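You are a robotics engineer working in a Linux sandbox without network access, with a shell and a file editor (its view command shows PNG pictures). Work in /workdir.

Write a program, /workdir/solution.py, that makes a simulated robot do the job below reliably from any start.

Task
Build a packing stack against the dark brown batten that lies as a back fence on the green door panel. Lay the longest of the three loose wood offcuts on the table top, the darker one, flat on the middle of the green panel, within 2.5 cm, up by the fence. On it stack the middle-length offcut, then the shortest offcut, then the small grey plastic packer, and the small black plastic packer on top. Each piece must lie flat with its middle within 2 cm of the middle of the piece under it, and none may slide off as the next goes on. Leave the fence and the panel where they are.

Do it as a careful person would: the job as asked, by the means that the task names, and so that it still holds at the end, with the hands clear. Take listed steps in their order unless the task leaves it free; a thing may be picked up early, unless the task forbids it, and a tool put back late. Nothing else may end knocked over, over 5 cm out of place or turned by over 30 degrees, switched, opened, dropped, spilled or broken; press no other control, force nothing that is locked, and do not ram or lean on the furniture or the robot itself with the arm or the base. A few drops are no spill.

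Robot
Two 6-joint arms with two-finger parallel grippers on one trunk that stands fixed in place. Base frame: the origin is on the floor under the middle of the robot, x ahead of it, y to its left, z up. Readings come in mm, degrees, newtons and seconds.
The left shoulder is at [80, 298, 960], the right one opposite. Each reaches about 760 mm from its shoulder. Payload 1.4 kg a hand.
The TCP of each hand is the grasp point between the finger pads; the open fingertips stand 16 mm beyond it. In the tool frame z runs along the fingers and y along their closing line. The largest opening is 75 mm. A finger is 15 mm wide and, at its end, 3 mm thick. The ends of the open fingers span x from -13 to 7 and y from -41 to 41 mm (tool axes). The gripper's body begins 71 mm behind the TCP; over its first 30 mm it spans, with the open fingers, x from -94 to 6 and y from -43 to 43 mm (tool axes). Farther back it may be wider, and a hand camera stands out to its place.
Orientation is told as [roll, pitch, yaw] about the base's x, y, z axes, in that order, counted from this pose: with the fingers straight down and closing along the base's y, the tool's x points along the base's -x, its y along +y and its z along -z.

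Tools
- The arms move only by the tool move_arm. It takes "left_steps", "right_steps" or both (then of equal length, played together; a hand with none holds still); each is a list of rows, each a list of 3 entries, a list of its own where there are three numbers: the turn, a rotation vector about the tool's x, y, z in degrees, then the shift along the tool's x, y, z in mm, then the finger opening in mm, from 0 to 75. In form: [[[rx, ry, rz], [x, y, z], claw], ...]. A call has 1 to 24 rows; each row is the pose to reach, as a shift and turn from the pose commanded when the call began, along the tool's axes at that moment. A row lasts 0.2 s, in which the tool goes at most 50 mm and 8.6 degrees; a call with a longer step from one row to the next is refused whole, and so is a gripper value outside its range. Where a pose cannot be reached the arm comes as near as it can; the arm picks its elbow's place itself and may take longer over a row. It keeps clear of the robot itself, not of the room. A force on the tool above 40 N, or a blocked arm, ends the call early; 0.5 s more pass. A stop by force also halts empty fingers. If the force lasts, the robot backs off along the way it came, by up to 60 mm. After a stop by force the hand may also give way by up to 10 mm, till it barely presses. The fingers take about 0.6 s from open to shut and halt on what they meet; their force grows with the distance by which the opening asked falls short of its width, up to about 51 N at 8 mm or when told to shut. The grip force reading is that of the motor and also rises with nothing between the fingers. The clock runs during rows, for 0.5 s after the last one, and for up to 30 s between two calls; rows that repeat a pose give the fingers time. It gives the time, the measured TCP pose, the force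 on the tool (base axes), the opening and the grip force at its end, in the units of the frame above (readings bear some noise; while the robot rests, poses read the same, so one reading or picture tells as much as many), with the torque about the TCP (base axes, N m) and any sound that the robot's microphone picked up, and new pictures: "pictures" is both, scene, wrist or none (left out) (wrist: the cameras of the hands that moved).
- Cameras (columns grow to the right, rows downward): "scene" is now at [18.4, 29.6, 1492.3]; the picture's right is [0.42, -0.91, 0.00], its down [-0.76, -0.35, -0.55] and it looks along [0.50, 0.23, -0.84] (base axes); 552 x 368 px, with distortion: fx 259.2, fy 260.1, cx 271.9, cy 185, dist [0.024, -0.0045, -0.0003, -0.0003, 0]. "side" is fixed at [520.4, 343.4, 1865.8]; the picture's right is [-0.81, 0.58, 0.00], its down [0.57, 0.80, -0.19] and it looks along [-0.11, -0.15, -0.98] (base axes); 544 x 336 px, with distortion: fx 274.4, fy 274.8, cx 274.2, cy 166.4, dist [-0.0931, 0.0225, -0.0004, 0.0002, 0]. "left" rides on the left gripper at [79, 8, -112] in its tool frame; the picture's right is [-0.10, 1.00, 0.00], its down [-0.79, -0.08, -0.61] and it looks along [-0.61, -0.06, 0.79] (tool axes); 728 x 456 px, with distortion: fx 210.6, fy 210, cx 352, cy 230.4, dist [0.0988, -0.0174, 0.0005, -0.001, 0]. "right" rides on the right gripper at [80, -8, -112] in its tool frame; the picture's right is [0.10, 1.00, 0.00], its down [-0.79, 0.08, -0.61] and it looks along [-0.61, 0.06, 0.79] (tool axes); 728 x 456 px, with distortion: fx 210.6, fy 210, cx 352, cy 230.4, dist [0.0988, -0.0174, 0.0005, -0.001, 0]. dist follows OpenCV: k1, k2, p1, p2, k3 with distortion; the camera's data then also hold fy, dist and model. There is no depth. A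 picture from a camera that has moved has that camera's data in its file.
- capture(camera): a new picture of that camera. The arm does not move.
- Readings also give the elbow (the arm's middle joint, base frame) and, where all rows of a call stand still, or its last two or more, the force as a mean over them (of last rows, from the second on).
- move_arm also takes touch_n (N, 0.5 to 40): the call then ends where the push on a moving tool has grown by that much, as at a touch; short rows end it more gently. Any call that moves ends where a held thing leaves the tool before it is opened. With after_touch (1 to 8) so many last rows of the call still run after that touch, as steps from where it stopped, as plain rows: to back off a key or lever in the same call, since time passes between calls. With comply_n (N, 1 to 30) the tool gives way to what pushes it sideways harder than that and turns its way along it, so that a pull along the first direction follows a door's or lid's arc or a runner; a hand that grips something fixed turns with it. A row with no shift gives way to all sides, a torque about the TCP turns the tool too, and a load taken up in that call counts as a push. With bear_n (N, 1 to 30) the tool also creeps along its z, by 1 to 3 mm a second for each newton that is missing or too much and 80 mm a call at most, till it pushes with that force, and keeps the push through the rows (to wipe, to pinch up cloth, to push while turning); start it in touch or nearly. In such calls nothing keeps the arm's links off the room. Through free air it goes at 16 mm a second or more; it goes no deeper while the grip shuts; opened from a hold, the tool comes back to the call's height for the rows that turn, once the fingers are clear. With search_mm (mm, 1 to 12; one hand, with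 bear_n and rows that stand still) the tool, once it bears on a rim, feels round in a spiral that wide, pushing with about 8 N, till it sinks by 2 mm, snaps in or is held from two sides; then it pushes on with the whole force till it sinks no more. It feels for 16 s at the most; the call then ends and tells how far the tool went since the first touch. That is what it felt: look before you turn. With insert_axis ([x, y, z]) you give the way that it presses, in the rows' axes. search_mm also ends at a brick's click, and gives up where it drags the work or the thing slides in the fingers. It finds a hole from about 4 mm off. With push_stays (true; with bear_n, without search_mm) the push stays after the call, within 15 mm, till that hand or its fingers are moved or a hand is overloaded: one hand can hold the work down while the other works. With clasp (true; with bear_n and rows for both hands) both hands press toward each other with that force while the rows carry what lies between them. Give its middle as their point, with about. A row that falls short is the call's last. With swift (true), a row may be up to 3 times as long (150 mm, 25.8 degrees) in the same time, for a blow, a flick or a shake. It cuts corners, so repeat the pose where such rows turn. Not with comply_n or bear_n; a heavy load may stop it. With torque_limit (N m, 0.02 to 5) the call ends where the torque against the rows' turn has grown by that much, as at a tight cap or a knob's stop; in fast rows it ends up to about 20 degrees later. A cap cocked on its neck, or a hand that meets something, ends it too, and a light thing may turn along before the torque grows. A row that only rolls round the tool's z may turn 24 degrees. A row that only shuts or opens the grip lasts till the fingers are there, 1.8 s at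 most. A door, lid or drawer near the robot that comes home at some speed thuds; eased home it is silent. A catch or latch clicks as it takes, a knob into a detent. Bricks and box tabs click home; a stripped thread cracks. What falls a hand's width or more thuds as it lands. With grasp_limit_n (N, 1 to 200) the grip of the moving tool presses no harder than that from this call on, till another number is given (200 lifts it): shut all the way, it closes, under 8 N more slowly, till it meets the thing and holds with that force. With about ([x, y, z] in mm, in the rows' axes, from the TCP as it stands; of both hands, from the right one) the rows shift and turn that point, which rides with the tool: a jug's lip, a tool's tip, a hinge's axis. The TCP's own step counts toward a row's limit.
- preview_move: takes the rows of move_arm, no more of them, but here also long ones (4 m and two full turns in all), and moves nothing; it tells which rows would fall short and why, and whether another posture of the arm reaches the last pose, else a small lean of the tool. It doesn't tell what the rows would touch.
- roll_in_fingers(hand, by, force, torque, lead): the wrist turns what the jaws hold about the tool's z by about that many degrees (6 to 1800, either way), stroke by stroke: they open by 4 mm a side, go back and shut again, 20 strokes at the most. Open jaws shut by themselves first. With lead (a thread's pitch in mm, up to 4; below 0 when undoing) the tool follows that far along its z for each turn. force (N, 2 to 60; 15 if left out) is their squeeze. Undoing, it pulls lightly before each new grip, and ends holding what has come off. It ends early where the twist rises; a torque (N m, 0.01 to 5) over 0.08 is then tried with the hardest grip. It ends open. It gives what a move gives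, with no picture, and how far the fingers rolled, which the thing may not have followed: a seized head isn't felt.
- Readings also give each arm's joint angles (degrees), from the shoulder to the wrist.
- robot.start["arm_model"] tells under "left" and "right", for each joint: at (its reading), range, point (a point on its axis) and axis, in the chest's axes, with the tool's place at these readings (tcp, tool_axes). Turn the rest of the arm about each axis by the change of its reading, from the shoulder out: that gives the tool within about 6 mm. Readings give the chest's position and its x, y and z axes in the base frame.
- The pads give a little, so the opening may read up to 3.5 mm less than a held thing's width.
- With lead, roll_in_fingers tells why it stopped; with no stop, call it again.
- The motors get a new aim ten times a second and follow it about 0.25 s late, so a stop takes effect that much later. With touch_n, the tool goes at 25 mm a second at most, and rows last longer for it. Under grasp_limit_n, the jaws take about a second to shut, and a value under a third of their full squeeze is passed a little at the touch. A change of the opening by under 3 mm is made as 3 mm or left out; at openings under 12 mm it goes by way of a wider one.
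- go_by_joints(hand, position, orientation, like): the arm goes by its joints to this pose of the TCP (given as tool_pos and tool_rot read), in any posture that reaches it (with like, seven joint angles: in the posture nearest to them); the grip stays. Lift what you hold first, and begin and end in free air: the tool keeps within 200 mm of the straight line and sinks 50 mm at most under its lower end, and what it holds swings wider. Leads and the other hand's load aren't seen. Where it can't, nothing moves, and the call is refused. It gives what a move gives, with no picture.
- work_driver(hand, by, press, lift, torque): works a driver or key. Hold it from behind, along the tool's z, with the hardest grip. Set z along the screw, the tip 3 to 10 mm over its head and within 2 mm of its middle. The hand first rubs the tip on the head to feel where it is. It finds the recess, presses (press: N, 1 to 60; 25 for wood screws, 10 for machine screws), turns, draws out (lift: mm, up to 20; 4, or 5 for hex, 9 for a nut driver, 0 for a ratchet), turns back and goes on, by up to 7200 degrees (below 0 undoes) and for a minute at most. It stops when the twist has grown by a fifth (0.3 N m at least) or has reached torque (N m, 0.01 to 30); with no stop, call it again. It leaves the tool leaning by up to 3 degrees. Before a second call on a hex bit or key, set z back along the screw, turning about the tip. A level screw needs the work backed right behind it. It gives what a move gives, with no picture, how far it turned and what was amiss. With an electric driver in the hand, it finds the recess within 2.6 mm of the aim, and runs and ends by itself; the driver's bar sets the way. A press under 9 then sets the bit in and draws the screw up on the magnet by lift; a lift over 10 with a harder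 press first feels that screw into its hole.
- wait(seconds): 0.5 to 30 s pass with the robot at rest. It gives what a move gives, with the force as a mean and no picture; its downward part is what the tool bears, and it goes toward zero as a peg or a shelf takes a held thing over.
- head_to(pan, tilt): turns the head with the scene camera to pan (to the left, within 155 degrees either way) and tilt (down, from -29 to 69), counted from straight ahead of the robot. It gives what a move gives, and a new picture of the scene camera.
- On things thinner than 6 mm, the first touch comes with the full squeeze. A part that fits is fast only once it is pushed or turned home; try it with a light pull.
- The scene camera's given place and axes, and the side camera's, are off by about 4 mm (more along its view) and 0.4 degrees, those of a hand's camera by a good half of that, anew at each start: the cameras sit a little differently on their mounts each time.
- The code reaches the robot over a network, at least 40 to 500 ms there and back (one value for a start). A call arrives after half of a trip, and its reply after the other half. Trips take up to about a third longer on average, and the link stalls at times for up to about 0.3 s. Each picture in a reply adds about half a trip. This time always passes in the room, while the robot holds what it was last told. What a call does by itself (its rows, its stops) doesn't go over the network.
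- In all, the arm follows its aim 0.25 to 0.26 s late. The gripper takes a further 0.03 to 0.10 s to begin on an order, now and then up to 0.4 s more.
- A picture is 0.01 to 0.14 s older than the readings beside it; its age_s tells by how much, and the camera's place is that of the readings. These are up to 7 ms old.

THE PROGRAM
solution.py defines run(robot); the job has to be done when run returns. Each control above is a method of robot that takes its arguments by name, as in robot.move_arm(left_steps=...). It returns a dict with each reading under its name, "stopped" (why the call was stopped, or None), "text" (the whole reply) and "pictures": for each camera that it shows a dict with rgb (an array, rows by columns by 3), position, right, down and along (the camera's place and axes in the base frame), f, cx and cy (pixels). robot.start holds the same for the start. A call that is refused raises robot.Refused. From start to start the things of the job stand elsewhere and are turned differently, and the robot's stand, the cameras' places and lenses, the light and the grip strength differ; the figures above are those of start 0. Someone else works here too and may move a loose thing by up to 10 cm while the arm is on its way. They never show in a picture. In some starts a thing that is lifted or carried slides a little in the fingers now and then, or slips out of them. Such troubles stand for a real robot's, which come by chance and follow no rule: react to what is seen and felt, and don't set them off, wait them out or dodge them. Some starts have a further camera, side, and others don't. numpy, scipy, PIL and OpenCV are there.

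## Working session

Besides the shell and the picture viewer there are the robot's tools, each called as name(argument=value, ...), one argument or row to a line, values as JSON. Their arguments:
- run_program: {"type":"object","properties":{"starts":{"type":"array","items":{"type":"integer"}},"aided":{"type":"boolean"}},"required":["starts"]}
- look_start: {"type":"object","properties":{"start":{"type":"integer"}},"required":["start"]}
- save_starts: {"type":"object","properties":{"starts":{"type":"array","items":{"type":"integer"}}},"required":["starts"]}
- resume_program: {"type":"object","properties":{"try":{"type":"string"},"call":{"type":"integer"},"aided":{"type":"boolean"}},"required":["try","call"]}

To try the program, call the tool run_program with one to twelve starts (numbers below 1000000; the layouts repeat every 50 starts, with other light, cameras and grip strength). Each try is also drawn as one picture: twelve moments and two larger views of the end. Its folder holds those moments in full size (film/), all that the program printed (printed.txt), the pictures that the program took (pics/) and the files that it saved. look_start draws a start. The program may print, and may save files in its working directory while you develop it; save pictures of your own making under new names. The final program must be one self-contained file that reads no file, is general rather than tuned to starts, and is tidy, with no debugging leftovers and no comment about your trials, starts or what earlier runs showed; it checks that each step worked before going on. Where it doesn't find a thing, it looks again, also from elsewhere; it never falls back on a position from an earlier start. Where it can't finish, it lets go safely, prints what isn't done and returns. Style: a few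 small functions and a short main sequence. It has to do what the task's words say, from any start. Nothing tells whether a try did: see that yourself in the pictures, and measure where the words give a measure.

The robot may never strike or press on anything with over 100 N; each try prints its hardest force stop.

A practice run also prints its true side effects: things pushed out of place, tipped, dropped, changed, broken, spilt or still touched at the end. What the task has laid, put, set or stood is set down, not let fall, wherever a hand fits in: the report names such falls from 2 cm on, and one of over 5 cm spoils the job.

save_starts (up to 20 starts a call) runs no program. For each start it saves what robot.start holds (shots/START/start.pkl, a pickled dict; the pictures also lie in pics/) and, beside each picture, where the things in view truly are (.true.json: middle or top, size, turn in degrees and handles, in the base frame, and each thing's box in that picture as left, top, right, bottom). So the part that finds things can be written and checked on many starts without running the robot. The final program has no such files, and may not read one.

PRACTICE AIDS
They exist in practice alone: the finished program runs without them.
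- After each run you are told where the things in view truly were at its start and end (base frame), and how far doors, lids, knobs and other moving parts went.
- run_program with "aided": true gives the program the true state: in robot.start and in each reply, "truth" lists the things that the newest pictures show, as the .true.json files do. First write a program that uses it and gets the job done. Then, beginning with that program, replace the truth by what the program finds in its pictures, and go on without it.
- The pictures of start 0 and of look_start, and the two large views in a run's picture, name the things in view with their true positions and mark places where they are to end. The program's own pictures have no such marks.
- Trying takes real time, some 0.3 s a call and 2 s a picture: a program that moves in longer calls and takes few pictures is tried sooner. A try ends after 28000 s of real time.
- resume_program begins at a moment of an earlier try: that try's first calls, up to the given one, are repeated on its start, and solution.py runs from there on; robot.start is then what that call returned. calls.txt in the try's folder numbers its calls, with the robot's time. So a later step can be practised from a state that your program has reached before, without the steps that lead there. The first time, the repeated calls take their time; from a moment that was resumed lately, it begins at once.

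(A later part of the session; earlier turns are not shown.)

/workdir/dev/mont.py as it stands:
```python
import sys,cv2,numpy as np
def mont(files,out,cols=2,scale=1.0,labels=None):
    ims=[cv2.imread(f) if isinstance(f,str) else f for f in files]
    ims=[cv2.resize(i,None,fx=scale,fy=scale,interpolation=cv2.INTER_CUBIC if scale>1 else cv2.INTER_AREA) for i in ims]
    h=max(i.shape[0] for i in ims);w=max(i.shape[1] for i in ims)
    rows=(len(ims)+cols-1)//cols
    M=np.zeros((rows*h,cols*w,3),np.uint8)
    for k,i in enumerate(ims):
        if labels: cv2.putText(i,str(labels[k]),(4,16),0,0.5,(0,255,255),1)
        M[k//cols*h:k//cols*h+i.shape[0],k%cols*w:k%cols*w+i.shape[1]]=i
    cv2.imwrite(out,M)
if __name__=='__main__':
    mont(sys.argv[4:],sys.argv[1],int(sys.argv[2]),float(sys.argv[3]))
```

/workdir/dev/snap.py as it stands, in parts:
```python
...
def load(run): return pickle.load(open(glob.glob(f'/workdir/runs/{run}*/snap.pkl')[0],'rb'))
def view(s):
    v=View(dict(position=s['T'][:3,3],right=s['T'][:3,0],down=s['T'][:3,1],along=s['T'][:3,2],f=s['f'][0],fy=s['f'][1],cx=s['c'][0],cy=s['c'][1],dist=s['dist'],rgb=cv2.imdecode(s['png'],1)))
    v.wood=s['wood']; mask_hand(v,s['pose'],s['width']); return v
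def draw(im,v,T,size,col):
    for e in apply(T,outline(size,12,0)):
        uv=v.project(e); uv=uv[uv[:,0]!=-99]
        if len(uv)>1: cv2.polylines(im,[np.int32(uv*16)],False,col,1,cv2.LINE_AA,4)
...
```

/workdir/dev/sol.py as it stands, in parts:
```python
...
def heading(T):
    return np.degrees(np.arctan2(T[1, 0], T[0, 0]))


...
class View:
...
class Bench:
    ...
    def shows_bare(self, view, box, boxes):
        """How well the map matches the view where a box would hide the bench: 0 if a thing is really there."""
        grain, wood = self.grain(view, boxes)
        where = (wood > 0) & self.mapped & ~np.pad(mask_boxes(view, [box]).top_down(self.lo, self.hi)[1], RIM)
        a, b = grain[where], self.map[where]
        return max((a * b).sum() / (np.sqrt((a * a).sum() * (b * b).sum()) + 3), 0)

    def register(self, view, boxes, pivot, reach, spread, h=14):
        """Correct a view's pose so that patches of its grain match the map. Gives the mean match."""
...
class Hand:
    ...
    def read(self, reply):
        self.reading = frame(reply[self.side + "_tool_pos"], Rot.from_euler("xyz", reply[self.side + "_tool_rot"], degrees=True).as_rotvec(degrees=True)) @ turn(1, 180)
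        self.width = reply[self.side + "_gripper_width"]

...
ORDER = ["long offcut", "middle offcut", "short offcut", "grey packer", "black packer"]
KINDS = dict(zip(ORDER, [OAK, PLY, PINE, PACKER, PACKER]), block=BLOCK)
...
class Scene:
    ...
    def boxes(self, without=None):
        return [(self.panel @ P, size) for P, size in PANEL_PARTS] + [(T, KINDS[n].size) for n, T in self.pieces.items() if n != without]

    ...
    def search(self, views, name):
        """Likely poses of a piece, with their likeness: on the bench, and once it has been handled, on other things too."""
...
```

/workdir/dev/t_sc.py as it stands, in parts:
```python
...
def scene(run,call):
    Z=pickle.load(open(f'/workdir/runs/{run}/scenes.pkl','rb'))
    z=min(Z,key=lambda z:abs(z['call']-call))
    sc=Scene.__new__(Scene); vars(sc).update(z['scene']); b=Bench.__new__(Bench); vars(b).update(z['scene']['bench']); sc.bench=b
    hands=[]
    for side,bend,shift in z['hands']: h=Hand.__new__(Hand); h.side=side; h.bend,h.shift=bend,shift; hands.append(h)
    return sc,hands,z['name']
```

```bash
cd /workdir/dev; cat move.py; cat tail.py; cat drop.py; cat mk.sh
```

```text
def turn(axis, angle):
    return frame(turn=np.multiply.outer(angle, np.eye(3)[axis]))


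def raised(T, height):
    return frame(np.multiply.outer(height, [0, 0, 1])) @ T


def apart(A, B):
    """Distance (mm) and angle (degrees) between two poses."""
    D = inv(A) @ B
    return np.linalg.norm(D[:3, 3]), np.degrees(Rot.from_matrix(D[:3, :3]).magnitude())


def between(A, B, mm):
    """Poses on the straight way from A to B, close enough together for one row each."""
    D = inv(A) @ B
    steps = int(max(np.divide(apart(A, B), [mm, min(mm / 4, 8)]))) + 1
    t = np.arange(1, steps + 1)[:, None] / steps
    return list(A @ frame(t * D[:3, 3], t * Rot.from_matrix(D[:3, :3]).as_rotvec(degrees=True)))


SHOULDER = {"left": np.array([60.0, 300, 960]), "right": np.array([60.0, -300, 960])}
UPPER, FORE, WRIST, HAND, OFFSET, KINK = 264.0, 252.3, 74.0, 166.3, 44.0, 13.7
FRICTION = np.array([0.12, 0.7, 0.35, 0.15, 0.15, 0.15])
LOWER_STOPS, UPPER_STOPS = np.array([[-140, -85, 14, -85, -86, -117], [140, 115, 155, 87, 86, 117]])


def joints(side, T, least_bend=0):
    """Azimuth, shoulder, elbow bend, wrist pitch, swing and roll for tool poses; the bend is the least out of reach."""
    x, z = T[..., :3, 0], T[..., :3, 2]
    c = T[..., :3, 3] - OFFSET * x - HAND * z - SHOULDER[side]
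    azimuth = np.arctan2(c[..., 1], c[..., 0])
    local = turn(2, -np.degrees(azimuth)) @ T
    lean, swing = np.arctan2(local[..., 0, 2], -local[..., 2, 2]), np.arcsin(local[..., 1, 2].clip(-1, 1))
    out, up = np.hypot(c[..., 0], c[..., 1]) - 20 - WRIST * np.sin(lean), c[..., 2] + WRIST * np.cos(lean)
    bend = np.arccos(((out ** 2 + up ** 2 - UPPER ** 2 - FORE ** 2) / (2 * UPPER * FORE)).clip(-1, np.cos(np.radians(least_bend))))
    shoulder = np.arctan2(out, up) - np.arctan2(FORE * np.sin(bend), UPPER + FORE * np.cos(bend))
    local = turn(1, np.degrees(lean)) @ local
    roll = np.arctan2(local[..., 0, 1], -local[..., 0, 0])
    return np.degrees(np.stack([azimuth, shoulder, bend, np.pi - lean - shoulder - bend - np.radians(KINK), swing, roll], -1))


def tool_at(side, q):
    azimuth, shoulder, bend, pitch, swing, roll = np.moveaxis(np.asarray(q, float), -1, 0)
    arm = frame(SHOULDER[side]) @ turn(2, azimuth) @ frame([20, 0, 0]) @ turn(1, shoulder) @ frame([0, 0, UPPER]) @ turn(1, bend) @ frame([0, 0, FORE])
    return arm @ turn(1, pitch + KINK) @ frame([0, 0, WRIST]) @ turn(0, -swing) @ turn(2, roll) @ frame([OFFSET, 0, HAND])


def within_stops(side, T):
    return tool_at(side, joints(side, T, LOWER_STOPS[2]).clip(LOWER_STOPS, UPPER_STOPS))


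def within_reach(side, T):
    """Tool poses, leaned outward about their TCP where the arm falls short of them otherwise."""
    for _ in range(30):
        q = joints(side, T)
        short = (q[..., 2] < LOWER_STOPS[2] + 6) | (q[..., 3] > UPPER_STOPS[3] - 2)
        if not short.any():
            break
        pivot = frame(T[..., :3, 3]) @ turn(2, q[..., 0])
        T = pivot @ turn(1, -1.0 * short) @ inv(pivot) @ T
    return within_stops(side, T)


class Hand:
    """One arm. It trails its command, and its readings are off by a bend of the wrist and a shift, which pictures measure."""

    def __init__(self, robot, side):
        self.robot, self.side, self.opening = robot, side, 75
        self.bend, self.shift = np.zeros((2, 3))
        self.read(robot.start)
        self.command = self.reading
        self.given_eye = self.eye = inv(self.reading) @ View(robot.start["pictures"][side]).T

    def read(self, reply):
        self.reading = frame(reply[self.side + "_tool_pos"], Rot.from_euler("xyz", reply[self.side + "_tool_rot"], degrees=True).as_rotvec(degrees=True)) @ turn(1, 180)
        self.width = reply[self.side + "_gripper_width"]

    def from_wrist(self, T):
        return turn(2, joints(self.side, T)[..., 5]) @ frame([OFFSET, 0, HAND])

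    def corrected(self, T, sign):
        """The true pose for a reading (sign 1), or the reading to expect at a true pose (sign -1)."""
        tool = self.from_wrist(T)
        return frame(sign * self.shift) @ T @ inv(tool) @ frame(turn=sign * self.bend) @ tool

    @property
    def pose(self):
        return self.corrected(self.reading, 1)

    @pose.setter
    def pose(self, true):
        tool = self.from_wrist(self.reading)
        self.bend = Rot.from_matrix((tool @ inv(self.reading) @ true @ inv(tool))[:3, :3]).as_rotvec(degrees=True)
        self.shift = self.shift + (true - self.pose)[:3, 3]

    def send(self, commands, mm=25, **options):
        """Run through commanded poses, as far as they can be reached."""
        rows = [self.command]
        for T in commands:
            rows += between(rows[-1], within_stops(self.side, T), mm)
        for first in range(1, len(rows), 24):
            steps = inv(self.command) @ np.array(rows[first:first + 24])
            steps = [[Rot.from_matrix(D[:3, :3]).as_rotvec(degrees=True).tolist(), D[:3, 3].tolist(), float(self.opening)] for D in steps]
            reply = self.robot.move_arm(**{self.side + "_steps": steps}, **options)
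            self.read(reply)
            self.command = rows[first:first + 24][-1]
            if reply["stopped"] or "out of reach" in reply["text"]:
                self.command = self.reading
                raise Trouble(f"the {self.side} arm stopped: {reply['stopped'] or 'out of reach'}")

    def nudge(self, goal, mm):
        """Go straight to a reading nearby. Each joint is led by what it trails now, or by its friction if it has to turn back."""
        now, goal = joints(self.side, np.array([self.reading, goal]))
        lead, way = joints(self.side, self.command) - now, goal - now
        lead += (FRICTION - np.sign(way) * lead).clip(0) * (way / 0.4).clip(-1, 1)
        self.send(tool_at(self.side, [now + lead, goal + lead]), mm)

    @property
    def reach(self):
        return np.linalg.norm(self.reading[:2, 3] - SHOULDER[self.side][:2])

    @property
    def bears(self):
        """Whether the tool stays farther above its command than friction explains."""
        return (self.reading - self.command)[2, 3] > 6 + self.reach / 55

    def settle(self, target, tolerance=2.0, tries=5, mm=12):
        """Nudge the tool till it is at the target or rests on something."""
        for _ in range(tries):
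            goal = within_reach(self.side, target @ inv(self.pose) @ self.reading)
            distance, angle = apart(self.reading, goal)
            note('settle', (self.pose - target)[:3, 3], angle, 'lead', (self.command - self.reading)[:3, 3])  #dbg
            if max(distance, 1.5 * angle) < tolerance or apart(self.command, self.reading)[0] > 35 or self.bears and self.pose[2, 3] > target[2, 3]:
                break
            self.nudge(goal, mm)

    def relax(self):
        """Stop pushing on anything."""
        self.send([self.reading])

    def rise(self, height):
        self.nudge(within_reach(self.side, raised(self.reading, height)), 10)

    def set_opening(self, opening):
        self.opening = opening
        self.send([self.command] * 3)

    def picture(self):
        view = View(self.robot.capture(camera=self.side)["pictures"][self.side])
        self.reading = view.T @ inv(self.given_eye)
        view.T = self.pose @ self.eye
        mask_hand(view, self.pose, self.width)
        return view

    def calibrate(self, views):
        """Find where the camera truly sits on the hand from its views of the open fingers."""
        for view in views:
            view.T = self.eye
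        edges = np.array([np.linspace(a, b, 24) * [1, side, 1] for side in (1, -1) for a, b in FINGER_EDGES])
        bare = [copy.copy(view) for view in views]
        for view in bare:
            view.clear = np.ones_like(view.clear)
        self.eye = inv(align(bare, frame(), edges, [2.2, 2.0, 2.2], axes=(0, 1, 2))) @ self.eye
        note('mount', (self.eye - self.given_eye)[:3, 3])  #dbg


import pickle as _pk, sys as _sys, traceback as _tb, time as _time
np.set_printoptions(precision=1, suppress=True, linewidth=200)
_LOG, _OUT, _SNAP, _T0 = [], [], [], _time.time()
_LIMIT = 2400
class _Stop(BaseException): pass
def note(*a):
    _OUT.append('[%d %.0f] ' % (len(_LOG), _Proxy.clock) + ' '.join('%.2f' % x if isinstance(x, (float, np.floating)) else str(x) for x in a))
    if _Proxy.echo: print(_OUT[-1])
class _Proxy:
    clock, echo = 0, False
    def __init__(s, robot): s._r, s.start, s.Refused = robot, robot.start, robot.Refused
    def __getattr__(s, n):
        def call(**k):
            if _time.time() - _T0 > _LIMIT or len(_LOG) > 900: raise _Stop()
            r = getattr(s._r, n)(**k)
            _Proxy.clock = r.get('clock', _Proxy.clock)
            c = dict(r); c['pictures'] = {a: dict(p, rgb=cv2.imencode('.png', p['rgb'])[1]) for a, p in r['pictures'].items()}
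            _LOG.append((n, k, c))
            if r['stopped']: note('STOPPED', r['stopped'])
            return r
        return call
_place = Job.place
def _snap(job, hand, view):
    v = _place(job, hand, view)
    _SNAP.append(dict(call=len(_LOG), side=hand.side, T=v.T.copy(), pose=hand.pose, reading=hand.reading, eye=hand.eye, width=hand.width, wood=v.wood, png=cv2.imencode('.png', v.rgb)[1], f=v.f, c=v.c, dist=v.dist,
                      panel=job.scene.panel, pieces=dict(job.scene.pieces), held=job.holder and (job.load, job.grip), truth=_LOG[-1][2].get('truth'), lo=job.scene.bench.lo))
    return v
Job.place = _snap
_first = Plan.first_move
_SCENES = []
def _keep(plan):
    sc = copy.copy(plan.scene); sc.pieces = dict(sc.pieces); sc.seen_in = {}; sc.bench = copy.copy(sc.bench)
    sc.bench.total = sc.bench.weight = None; sc.bench.map = np.float16(sc.bench.map)
    _SCENES.append(dict(call=len(_LOG), name=plan.name, scene=dict(vars(sc), bench=vars(sc.bench)), hands=[(h.side, h.bend, h.shift) for h in plan.hands]))
    return _first(plan)
Plan.first_move = _keep
_run = run
def run(robot):
    try: _run(_Proxy(robot))
    except BaseException: note(_tb.format_exc()); print(_tb.format_exc()[-200:])
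    finally:
        note('real time', _time.time() - _T0)
        _pk.dump((robot.start, _LOG), open('log.pkl', 'wb')); _pk.dump(_SNAP, open('snap.pkl', 'wb')); _pk.dump(_SCENES, open('scenes.pkl', 'wb')); open('notes.txt', 'w').write('\n'.join(_OUT))

_LIMIT = 4200
_DROPPED, _travel, _R = set(), Job.travel, np.random.default_rng(int(_time.time() * 1000) % 10**9)
def _drop_travel(job, hand, target, mm=30):
    if job.holder is not hand or job.load in _DROPPED or np.linalg.norm((target - job.scene.panel)[:2, 3]) > 70:
        return _travel(job, hand, target, mm)
    _DROPPED.add(job.load)
    send, gap = hand.send, _R.uniform(35, 150)
    def cut(commands, mm):
        far = np.linalg.norm((commands - commands[-1])[:, :2, 3], axis=1)
        send(commands[:max((far > gap).sum(), 1) + 1], mm)
    hand.send = cut
    try: _travel(job, hand, target, mm)
    finally: del hand.send
    hand.set_opening(60); hand.set_opening(0)
    raise Trouble("test drop, slipped")
Job.travel = _drop_travel
cd /workdir/dev && cat see.py move.py job.py tail.py > ../solution.py && cp ../solution.py sol.py
```

```bash
cd /workdir/dev; sed -n 235,305p job.py; ls /workdir /workdir/runs* 2>/dev/null | head -50; cat t_sc.py; cat landed.py; cat snap.py; cat ed.py; cat ctx.sh; nproc
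```

```text
class Plan:
    """The cheapest way to get a piece onto the stack: at once, by way of a free spot, or after sliding it nearer."""

    def __init__(self, scene, hands, name, due, doubt):
        self.scene, self.hands, self.name, self.kind, self.due, self.doubt = scene, hands, name, KINDS[name], due, doubt
        self.heights, self.roomy = scene.heights(name, 2), scene.heights(name, 8)
        width = self.kind.size[1]
        self.wide, self.narrow = [(width + 28, 0), (width + 17, 0.8), (width + 9, 3)], [(width + 16, 0), (width + 9, 0.2), (width + 4, 1)]
        self.grips, self.prices = grips_for(self.kind)

    def taking(self, hand, spots, grips, leans=LEANS[:1]):
        return options(hand, self.heights, self.kind, spots, grips, self.wide, leans, self.kind.size[2] / 10)

    def putting(self, hand, spots, grips, leans=LEANS[:1]):
        return options(hand, self.heights, self.kind, spots, grips, self.narrow, leans)

    def pressing(self, hand, spots, grips, leans=None):
        return options(hand, self.roomy, self.kind, spots, grips, [(0, 0)], sag=0.1)

    def stacking(self, hand, grips):
        """For each grip, the cost of laying the piece on the stack, and the pose to lay it in."""
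        if not self.due:
            return np.full(len(grips), np.inf), [None]
        goals, prices = self.scene.goals(self.name)
        costs = self.putting(hand, goals, grips, LEANS)[0] + prices[:, None]
        return costs.min(0), goals[costs.argmin(0)]

    def prepare(self):
        """Scatter free spots over the bench; for each grip, find the cost of going on with the piece in hand."""
        bench, z = self.scene.bench, TABLE + self.kind.size[2] / 2
        places = np.random.default_rng(self.doubt).uniform([*bench.lo + 30, z, 0], [min(bench.lo[0] + 450, 680), bench.hi[1], z, 360], (4000, 4))
        spots = frame(places[:, :3]) @ turn(2, places[:, 3])
        self.spots = spots[self.scene.bare(self.name, spots, 24)][:700]
        direct = {hand: self.stacking(hand, self.grips)[0] + self.prices for hand in self.hands}
        there = {hand: self.taking(hand, self.spots, self.grips)[0] for hand in self.hands}
        self.rest = 7 + np.min([(there[hand] + (direct[hand] if self.due else 0)).min(1) for hand in self.hands], axis=0)
        self.rest += np.linalg.norm((self.spots - self.scene.pieces[self.name])[:, :2, 3], axis=1) / 200
        self.onward = {hand: np.minimum(direct[hand], (there[hand] + self.rest[:, None]).min(0, initial=np.inf) + self.prices) for hand in self.hands}

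    def first_move(self):
        self.prepare()
        now, moves = self.scene.pieces[self.name], []
        for hand in self.hands:
            costs = self.taking(hand, now[None], self.grips, LEANS[:7])[0][0] + self.onward[hand] + RNG.uniform(0, self.doubt, len(self.grips))
            moves.append(Move(costs.min(), hand, self.grips[costs.argmin()], None))
        if min(move.cost for move in moves) > 6 and self.scene.on_bench(self.name):
            moves += self.slides(now)
        note('moves', self.name, [(round(float(m.cost), 1), m.hand.side, m.end is not None) for m in moves])  #dbg
        return min(moves, key=lambda move: move.cost)

    def slides(self, now):
        """Each hand's best way to slide the piece straight along the bench."""
        angle, length = np.radians(np.arange(0, 360, 15))[:, None], np.arange(0, 201, 20)
        ends = frame(np.stack([np.cos(angle) * length, np.sin(angle) * length, 0 * angle * length], -1)) @ now
        ends, free = ends.reshape(-1, 4, 4), np.ones(ends.shape[:2], bool)
        free[:, 1:] = self.scene.bare(self.name, ends, 6).reshape(free.shape)[:, 1:]
        rest = np.min([(self.taking(hand, ends, self.grips, LEANS[:3])[0] + self.onward[hand]).min(1) for hand in self.hands], axis=0)
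        for hand in self.hands:
            out = apply(inv(now), SHOULDER[hand.side])
            presses, prices = presses_for(self.kind, np.degrees(np.arctan2(-out[1], -out[0])), np.degrees(angle[:, 0]) - heading(now))
            costs = self.pressing(hand, ends, presses)[0].reshape(free.shape + (-1,)) + prices[:, None] + RNG.uniform(0, self.doubt, len(presses))
            costs = np.maximum.accumulate(np.where(free[..., None], costs, np.inf), axis=1) + 4 + length[:, None] / 100
            nearer = 40 + np.linalg.norm(ends[:, :2, 3] - SHOULDER[hand.side][:2], axis=1) / 10
            costs[:, 0] = np.inf
            costs = costs.reshape(len(ends), -1) + (np.minimum(rest, nearer) + ~self.scene.bare(self.name, ends, 16))[:, None]
            end, press = np.unravel_index(costs.argmin(), costs.shape)
            yield Move(costs.min(), hand, presses[press], ends[end])

    def destination(self, hand, grip):
        """Where a piece held in this grip goes next: onto the stack, or to a free spot."""
        cost, goal = self.stacking(hand, grip[None])
/workdir:
dev
pics
runs
shots
solution.py
start0
v

/workdir/runs:
003_start3
004_start0
004_start19
004_start3
004_start8
005_start1
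005_start10
005_start13
005_start2
005_start20
005_start23
005_start31
005_start5
006_start19
006_start20
007_start2
007_start3
007_start8
008_start3
009_start3
009_start8
010_start8
011_start8
012_start19
012_start20
012_start3
012_start8
013_start0
013_start19
013_start20
013_start26
013_start3
013_start6
014_start1
014_start10
014_start11
014_start12
014_start13
014_start19
014_start2
import pickle,sol
from sol import *
np.set_printoptions(precision=1,suppress=True,linewidth=200)
def scene(run,call):
    Z=pickle.load(open(f'/workdir/runs/{run}/scenes.pkl','rb'))
    z=min(Z,key=lambda z:abs(z['call']-call))
    sc=Scene.__new__(Scene); vars(sc).update(z['scene']); b=Bench.__new__(Bench); vars(b).update(z['scene']['bench']); sc.bench=b
    hands=[]
    for side,bend,shift in z['hands']: h=Hand.__new__(Hand); h.side=side; h.bend,h.shift=bend,shift; hands.append(h)
    return sc,hands,z['name']
import sys,glob,re,pickle,numpy as np
KEY={'long':'oak','middle':'ply','short':'pin','grey':'pac','black':'pac'}
for d in sorted(sum([glob.glob(f'/workdir/runs/{a}_*') for a in sys.argv[1:]],[])):
    N=open(d+'/notes.txt').read().split('\n'); S=pickle.load(open(d+'/snap.pkl','rb'))
    door=next(t for s in S for t in s['truth'] if t['name']=='small door'); a=np.radians(door['yaw']); R=np.array([[np.cos(a),np.sin(a)],[-np.sin(a),np.cos(a)]])
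    for i,l in enumerate(N):
        if 'TROUBLE' in l and ('left the tool' in l or 'slipped' in l):
            name=next(x for x in N[i::-1] if '] moves' in x).split()[3]
            c=int(next(x for x in N[i:] if '] panel' in x)[1:].split()[0]); c0=int(l[1:].split()[0])
            ts=[t for s in S if c0<s['call']<=c for t in s['truth'] if t['name'][:3]==KEY[name]]
            old=[t['centre'] for s in S if s['call']<=c0 for t in s['truth']]
            t=next((t for t in ts if t['centre'] not in old),None)
            f=next((x for x in N[i:] if 'find_all '+name in x),'')
            print(d[14:],c,name,t and ([int(v) for v in R@(np.subtract(t['centre'],door['centre'])[:2])],int(t['centre'][2]),'yaw',int((t['yaw']-door['yaw']+90)%180-90),'tilt',int(t['tilt']),[int(v) for v in t['centre'][:2]]),'|',f[f.find('[',3):])
import sys,pickle,glob,sol
from sol import *
from mont import mont
def load(run): return pickle.load(open(glob.glob(f'/workdir/runs/{run}*/snap.pkl')[0],'rb'))
def view(s):
    v=View(dict(position=s['T'][:3,3],right=s['T'][:3,0],down=s['T'][:3,1],along=s['T'][:3,2],f=s['f'][0],fy=s['f'][1],cx=s['c'][0],cy=s['c'][1],dist=s['dist'],rgb=cv2.imdecode(s['png'],1)))
    v.wood=s['wood']; mask_hand(v,s['pose'],s['width']); return v
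def draw(im,v,T,size,col):
    for e in apply(T,outline(size,12,0)):
        uv=v.project(e); uv=uv[uv[:,0]!=-99]
        if len(uv)>1: cv2.polylines(im,[np.int32(uv*16)],False,col,1,cv2.LINE_AA,4)
def show(run,calls,out='/workdir/v/a.png',cols=3,scale=.85,over=True):
    S=load(run); ims=[]
    for c in calls:
        i=min(range(len(S)),key=lambda i:abs(S[i]['call']-c)); s=S[i]; v=view(s); im=v.rgb[...,::-1].copy()
        if over:
            for P,sz in PANEL_PARTS: draw(im,v,s['panel']@P,sz,(0,255,255))
            for n,T in s['pieces'].items():
                if s['held'] and s['held'][0]==n: T=s['pose']@inv(s['held'][1])
                draw(im,v,T,KINDS[n].size,(255,0,255))
        ims.append(im)
    mont(ims,out,cols,scale,calls)
def truth(run):
    last={}
    for s in load(run):
        out='';k=0
        for t in s['truth'] or []:
            if 'size' in t and not any(w in t['name'] for w in('pot','tin ')):
                n=t['name'][:3]
                val=(*[int(c) for c in t['centre']],int(t['yaw']),int(t['tilt']))
                if val not in last.setdefault(n,set()): out+=' %s%s'%(n,list(val))
                last[n].add(val)
        if out: print(s['call'],out.replace(', ',','))
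if __name__=='__main__':
    if len(sys.argv)==2: truth(sys.argv[1])
    else: show(sys.argv[1],[int(a) for a in sys.argv[2:]])
"""Editing helpers: failures are reported, the rest is still applied."""
class F:
    def __init__(s,p): s.p=p; s.t=open(p).read()
    def __enter__(s): return s
    def __exit__(s,*a): open(s.p,'w').write(s.t)
    def sub(s,a,b):
        if s.t.count(a)!=1: print('SUB FAILED',s.p,s.t.count(a),a[:70]); return
        s.t=s.t.replace(a,b)
    def block(s,start,end,new):
        try: i=s.t.index(start); j=s.t.index(end,i+1) if end else len(s.t)
        except ValueError: print('BLOCK FAILED',s.p,start,end); open('failed_block.txt','a').write(new); return
        s.t=s.t[:i]+new+s.t[j:]
# usage: ctx.sh RUN pattern before after
grep -vE "settle|shades|panel|check|aim" /workdir/runs/$1/notes.txt | grep -B$3 -A$4 -E "$2" | cut -c1-125
2
```

```bash
cd /workdir/dev; export OMP_NUM_THREADS=1 OPENBLAS_NUM_THREADS=1; python landed.py 017; ls /workdir/runs | wc -l; df -h /workdir | tail -1
```

```text
017_start51 51 long ([-118, -31], 825, 'yaw', 6, 'tilt', 0, [408, 0]) | [404.3  -3.9 825.5] 96.71 0.00 1.30
017_start51 119 middle ([-101, -113], 821, 'yaw', 1, 'tilt', 90, [327, -17]) | [355.5 533.4 809.5] 92.00 0.00 0.86
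017_start52 52 long ([51, 79], 860, 'yaw', 19, 'tilt', 0, [424, -12]) | [199.6  78.3 809.5] 89.77 0.00 0.84
017_start53 52 long ([21, -28], 825, 'yaw', -4, 'tilt', 180, [486, 36]) | [480.2  35.5 825.5] -1.60 0.00 1.29
017_start53 128 middle ([9, 51], 861, 'yaw', 17, 'tilt', 0, [472, 116]) | [466.3 116.5 860.5] 19.03 0.00 1.49
017_start53 199 short ([13, -70], 825, 'yaw', 8, 'tilt', 180, [480, -6]) | [474.4  -6.2 825.5] 9.44 0.00 1.34
017_start53 266 grey ([17, -72], 821, 'yaw', 30, 'tilt', 0, [484, -8]) | [477.7  -8.4 821. ] 32.04 0.00 1.44
017_start53 333 black ([23, -50], 821, 'yaw', 24, 'tilt', 180, [489, 14]) | [482.8  13.9 821. ] 25.88 0.00 1.46
017_start55 52 long ([-28, -72], 825, 'yaw', -35, 'tilt', 0, [409, -21]) | [411.7 -11.1 825.5] 163.52 0.00 1.28
017_start55 122 middle ([-31, -61], 825, 'yaw', 12, 'tilt', 0, [416, -30]) | [418.5 -19.8 825.5] 31.49 0.00 1.67
017_start55 189 short None | [ 481.7 -232.   809.5] 24.89 0.00 1.65
017_start55 256 grey ([-19, 56], 869, 'yaw', 9, 'tilt', 90, [443, -146]) | [ 636.5 -240.6  815. ] 91.19 0.00 1.57
017_start57 55 long ([123, -27], 825, 'yaw', -10, 'tilt', 180, [525, 17]) | [523.7  16.1 825.5] 49.30 0.00 1.11
017_start57 126 middle ([135, -7], 833, 'yaw', 28, 'tilt', 17, [513, 38]) | [388.4 581.9 809.5] 88.54 0.00 0.95
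017_start57 292 short ([-43, -72], 825, 'yaw', -21, 'tilt', 180, [480, -150]) | [ 475.9 -151.3  825.5] 38.02 0.00 1.95
017_start57 357 grey ([-51, -45], 821, 'yaw', -4, 'tilt', 0, [453, -143]) | [ 449.5 -144.2  821. ] 54.98 0.00 1.63
017_start59 75 long ([-50, 4], 825, 'yaw', 6, 'tilt', 0, [465, 93]) | [473.   95.6 825.5] 79.82 0.00 1.73
017_start59 145 middle ([-52, 12], 844, 'yaw', 3, 'tilt', 0, [474, 93]) | [483.3  94.3 825.5] 76.70 0.00 1.04
017_start64 52 long ([-8, 167], 809, 'yaw', -18, 'tilt', 180, [403, 58]) | [408.7  56.4 809.5] 144.53 0.00 1.13
017_start64 120 middle ([11, 12], 844, 'yaw', -2, 'tilt', 0, [377, -96]) | [197.9 -61.4 830.8] 90.65 38.18 1.12
017_start73 60 long ([-102, 111], 848, 'yaw', 61, 'tilt', 24, [434, 24]) | [436.6  29.8 847.4] 21.81 21.52 0.93
017_start73 132 middle ([-8, 12], 856, 'yaw', -9, 'tilt', 90, [442, -112]) | [379.7 531.9 809.5] 89.04 0.00 0.90
77
/dev/vda        252G  7.1G   75G   9% /
```

View /workdir/start0/pics/000_scene.png

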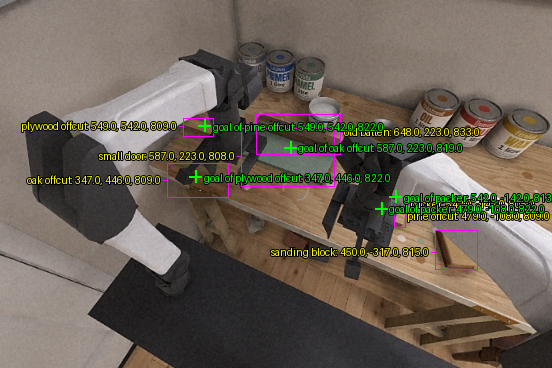

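```bash
cd /workdir/dev; export OMP_NUM_THREADS=1 OPENBLAS_NUM_THREADS=1
cat > t_surv.py <<'EOF'
import sys,pickle,glob,time,sol
from sol import *
import snap,t_sc
def survey(run,call):
    """scene and views of the survey whose find_all came at `call`"""
    N=open(f'/workdir/runs/{run}/notes.txt').read().split('\n')
    start,L=pickle.load(open(f'/workdir/runs/{run}/log.pkl','rb'))
    h=max(i for i,(n,k,c) in enumerate(L) if n=='head_to' and i<call)
    S=snap.load(run); ss=[s for s in S if h<s['call']<=call]
    close=[s for s in S if h-12<s['call']<=h][-1:]
    Z=pickle.load(open(f'/workdir/runs/{run}/scenes.pkl','rb'))
    sc,hands,_=t_sc.scene(run,max(z['call'] for z in Z if z['call']<h))
    sc.bench.map=np.float32(sc.bench.map)
    sc.pieces=dict(ss[0]['pieces']); sc.panel=ss[-1]['panel']; sc.seen_in={n:[] for n in KINDS}
    p=L[h][2]['pictures']['scene']; head=View(dict(p,rgb=cv2.imdecode(p['rgb'],1)))
    for reach in (8,3): sc.bench.register(head,sc.boxes(),head.T[:3,3],reach,[2,2,2,.3,.3,.3])
    truth={}
    for s in close+ss:
        for k,t in enumerate(s['truth']):
            if 'size' in t: truth[(t['name'],tuple(np.round(t['centre'])))]=t
    return sc,[head]+[snap.view(s) for s in ss+close],list(truth.values()),hands
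def desc(T): return '%s yaw %.0f tilt %.0f'%(T[:3,3].round(),heading(T),np.degrees(np.arccos(T[2,2].clip(0,1))))
def picture(sc,views,found,out='/workdir/v/a.png'):
    from mont import mont
    ims=[]
    for v in views:
        im=v.rgb[...,::-1].copy()
        for T,size in found: snap.draw(im,v,T,size,(255,0,255))
        ims.append(cv2.resize(im,(728,456)))
    mont(ims,out,3,.85,list(range(len(ims))))
if __name__=='__main__':
    run,call,name=sys.argv[1],int(sys.argv[2]),ORDER[int(sys.argv[3])]
    sc,views,truth,_=survey(run,call)
    print(list(sc.pieces))
    t=time.time(); F=sorted(sc.search(views,name),key=lambda f:-f[1])
    for T,s in F[:4]: print(desc(T),round(s,2),[round(float(sc.bench.shows_bare(v,(T,KINDS[name].size),sc.boxes())),2) for v in views])
    print(time.time()-t)
    picture(sc,views,[(F[0][0],KINDS[name].size)])
EOF
python t_surv.py 017_start52 52 0;  python t_surv.py 017_start57 126 1; python t_surv.py 017_start64 120 1; python t_surv.py 017_start73 132 1; python t_surv.py 017_start51 119 1
```

```text
['grey packer', 'black packer', 'short offcut', 'block', 'middle offcut']
[200.  78. 810.] yaw 90 tilt 0 0.84 [0.95, 0.0, 0.0, 0.0, 0.0, 0.0]
[200.  78. 809.] yaw 90 tilt 0 0.84 [0.95, 0.0, 0.0, 0.0, 0.0, 0.0]
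[200.  78. 810.] yaw 90 tilt 0 0.84 [0.95, 0.0, 0.0, 0.0, 0.0, 0.0]
[200.  78. 809.] yaw 90 tilt 0 0.84 [0.95, 0.0, 0.0, 0.0, 0.0, 0.0]
22.726853847503662
['grey packer', 'black packer', 'short offcut', 'block', 'long offcut']
[388. 582. 810.] yaw 89 tilt 0 0.95 [0.9, 0.93, 0.0, 0.0, 0.0, 0.49]
[ 289. -487.  810.] yaw 109 tilt 0 0.94 [0.94, 0.0, 0.0, 0.52, 0.0, 0.0]
[512.  39. 831.] yaw 88 tilt 19 0.93 [0.26, 0.14, 0.0, 0.06, 0.1, 0.28]
[417. 594. 810.] yaw 95 tilt 0 0.85 [0.92, 0.93, 0.0, 0.0, 0.0, 0.0]
25.086066484451294
['grey packer', 'black packer', 'short offcut', 'block', 'long offcut']
[199. -63. 820.] yaw 89 tilt 12 1.11 [0.0, 0.0, 0.0, 0.0, 0.0, 0.0]
[199. -63. 820.] yaw 89 tilt 12 1.11 [0.0, 0.0, 0.0, 0.0, 0.0, 0.0]
[199. -63. 820.] yaw 89 tilt 12 1.11 [0.0, 0.0, 0.0, 0.0, 0.0, 0.0]
[382. -97. 845.] yaw 160 tilt 43 0.98 [0.0, 0.91, 0.0, 0.0, 0.0, 0.17]
19.49884867668152
['grey packer', 'black packer', 'short offcut', 'block', 'long offcut']
[380. 532. 810.] yaw 89 tilt 0 0.9 [0.93, 0.93, 0.0, 0.0, 0.0, 0.0]
[407. 541. 810.] yaw 94 tilt 0 0.88 [0.94, 0.93, 0.0, 0.0, 0.0, 0.0]
[ 449. -106.  853.] yaw 132 tilt 21 0.88 [0.0, 0.36, 0.0, 0.0, 0.0, 0.28]
[294. 530. 810.] yaw 92 tilt 0 0.75 [0.9, 0.95, 0.0, 0.0, 0.0, 0.0]
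20.677791833877563
['grey packer', 'black packer', 'short offcut', 'block', 'long offcut']
[355. 533. 810.] yaw 92 tilt 0 0.86 [0.91, 0.98, 0.0, 0.0, 0.0, 0.0]
[331. 519. 810.] yaw 90 tilt 0 0.84 [0.9, 0.98, 0.0, 0.0, 0.0, 0.0]
[567. -98. 809.] yaw 87 tilt 0 0.78 [0.7, 0.37, 0.8, 0.72, 0.92, 0.86]
[549. -57. 817.] yaw 97 tilt 21 0.74 [0.82, 0.61, 0.95, 0.71, 0.97, 0.92]
26.06069040298462
```

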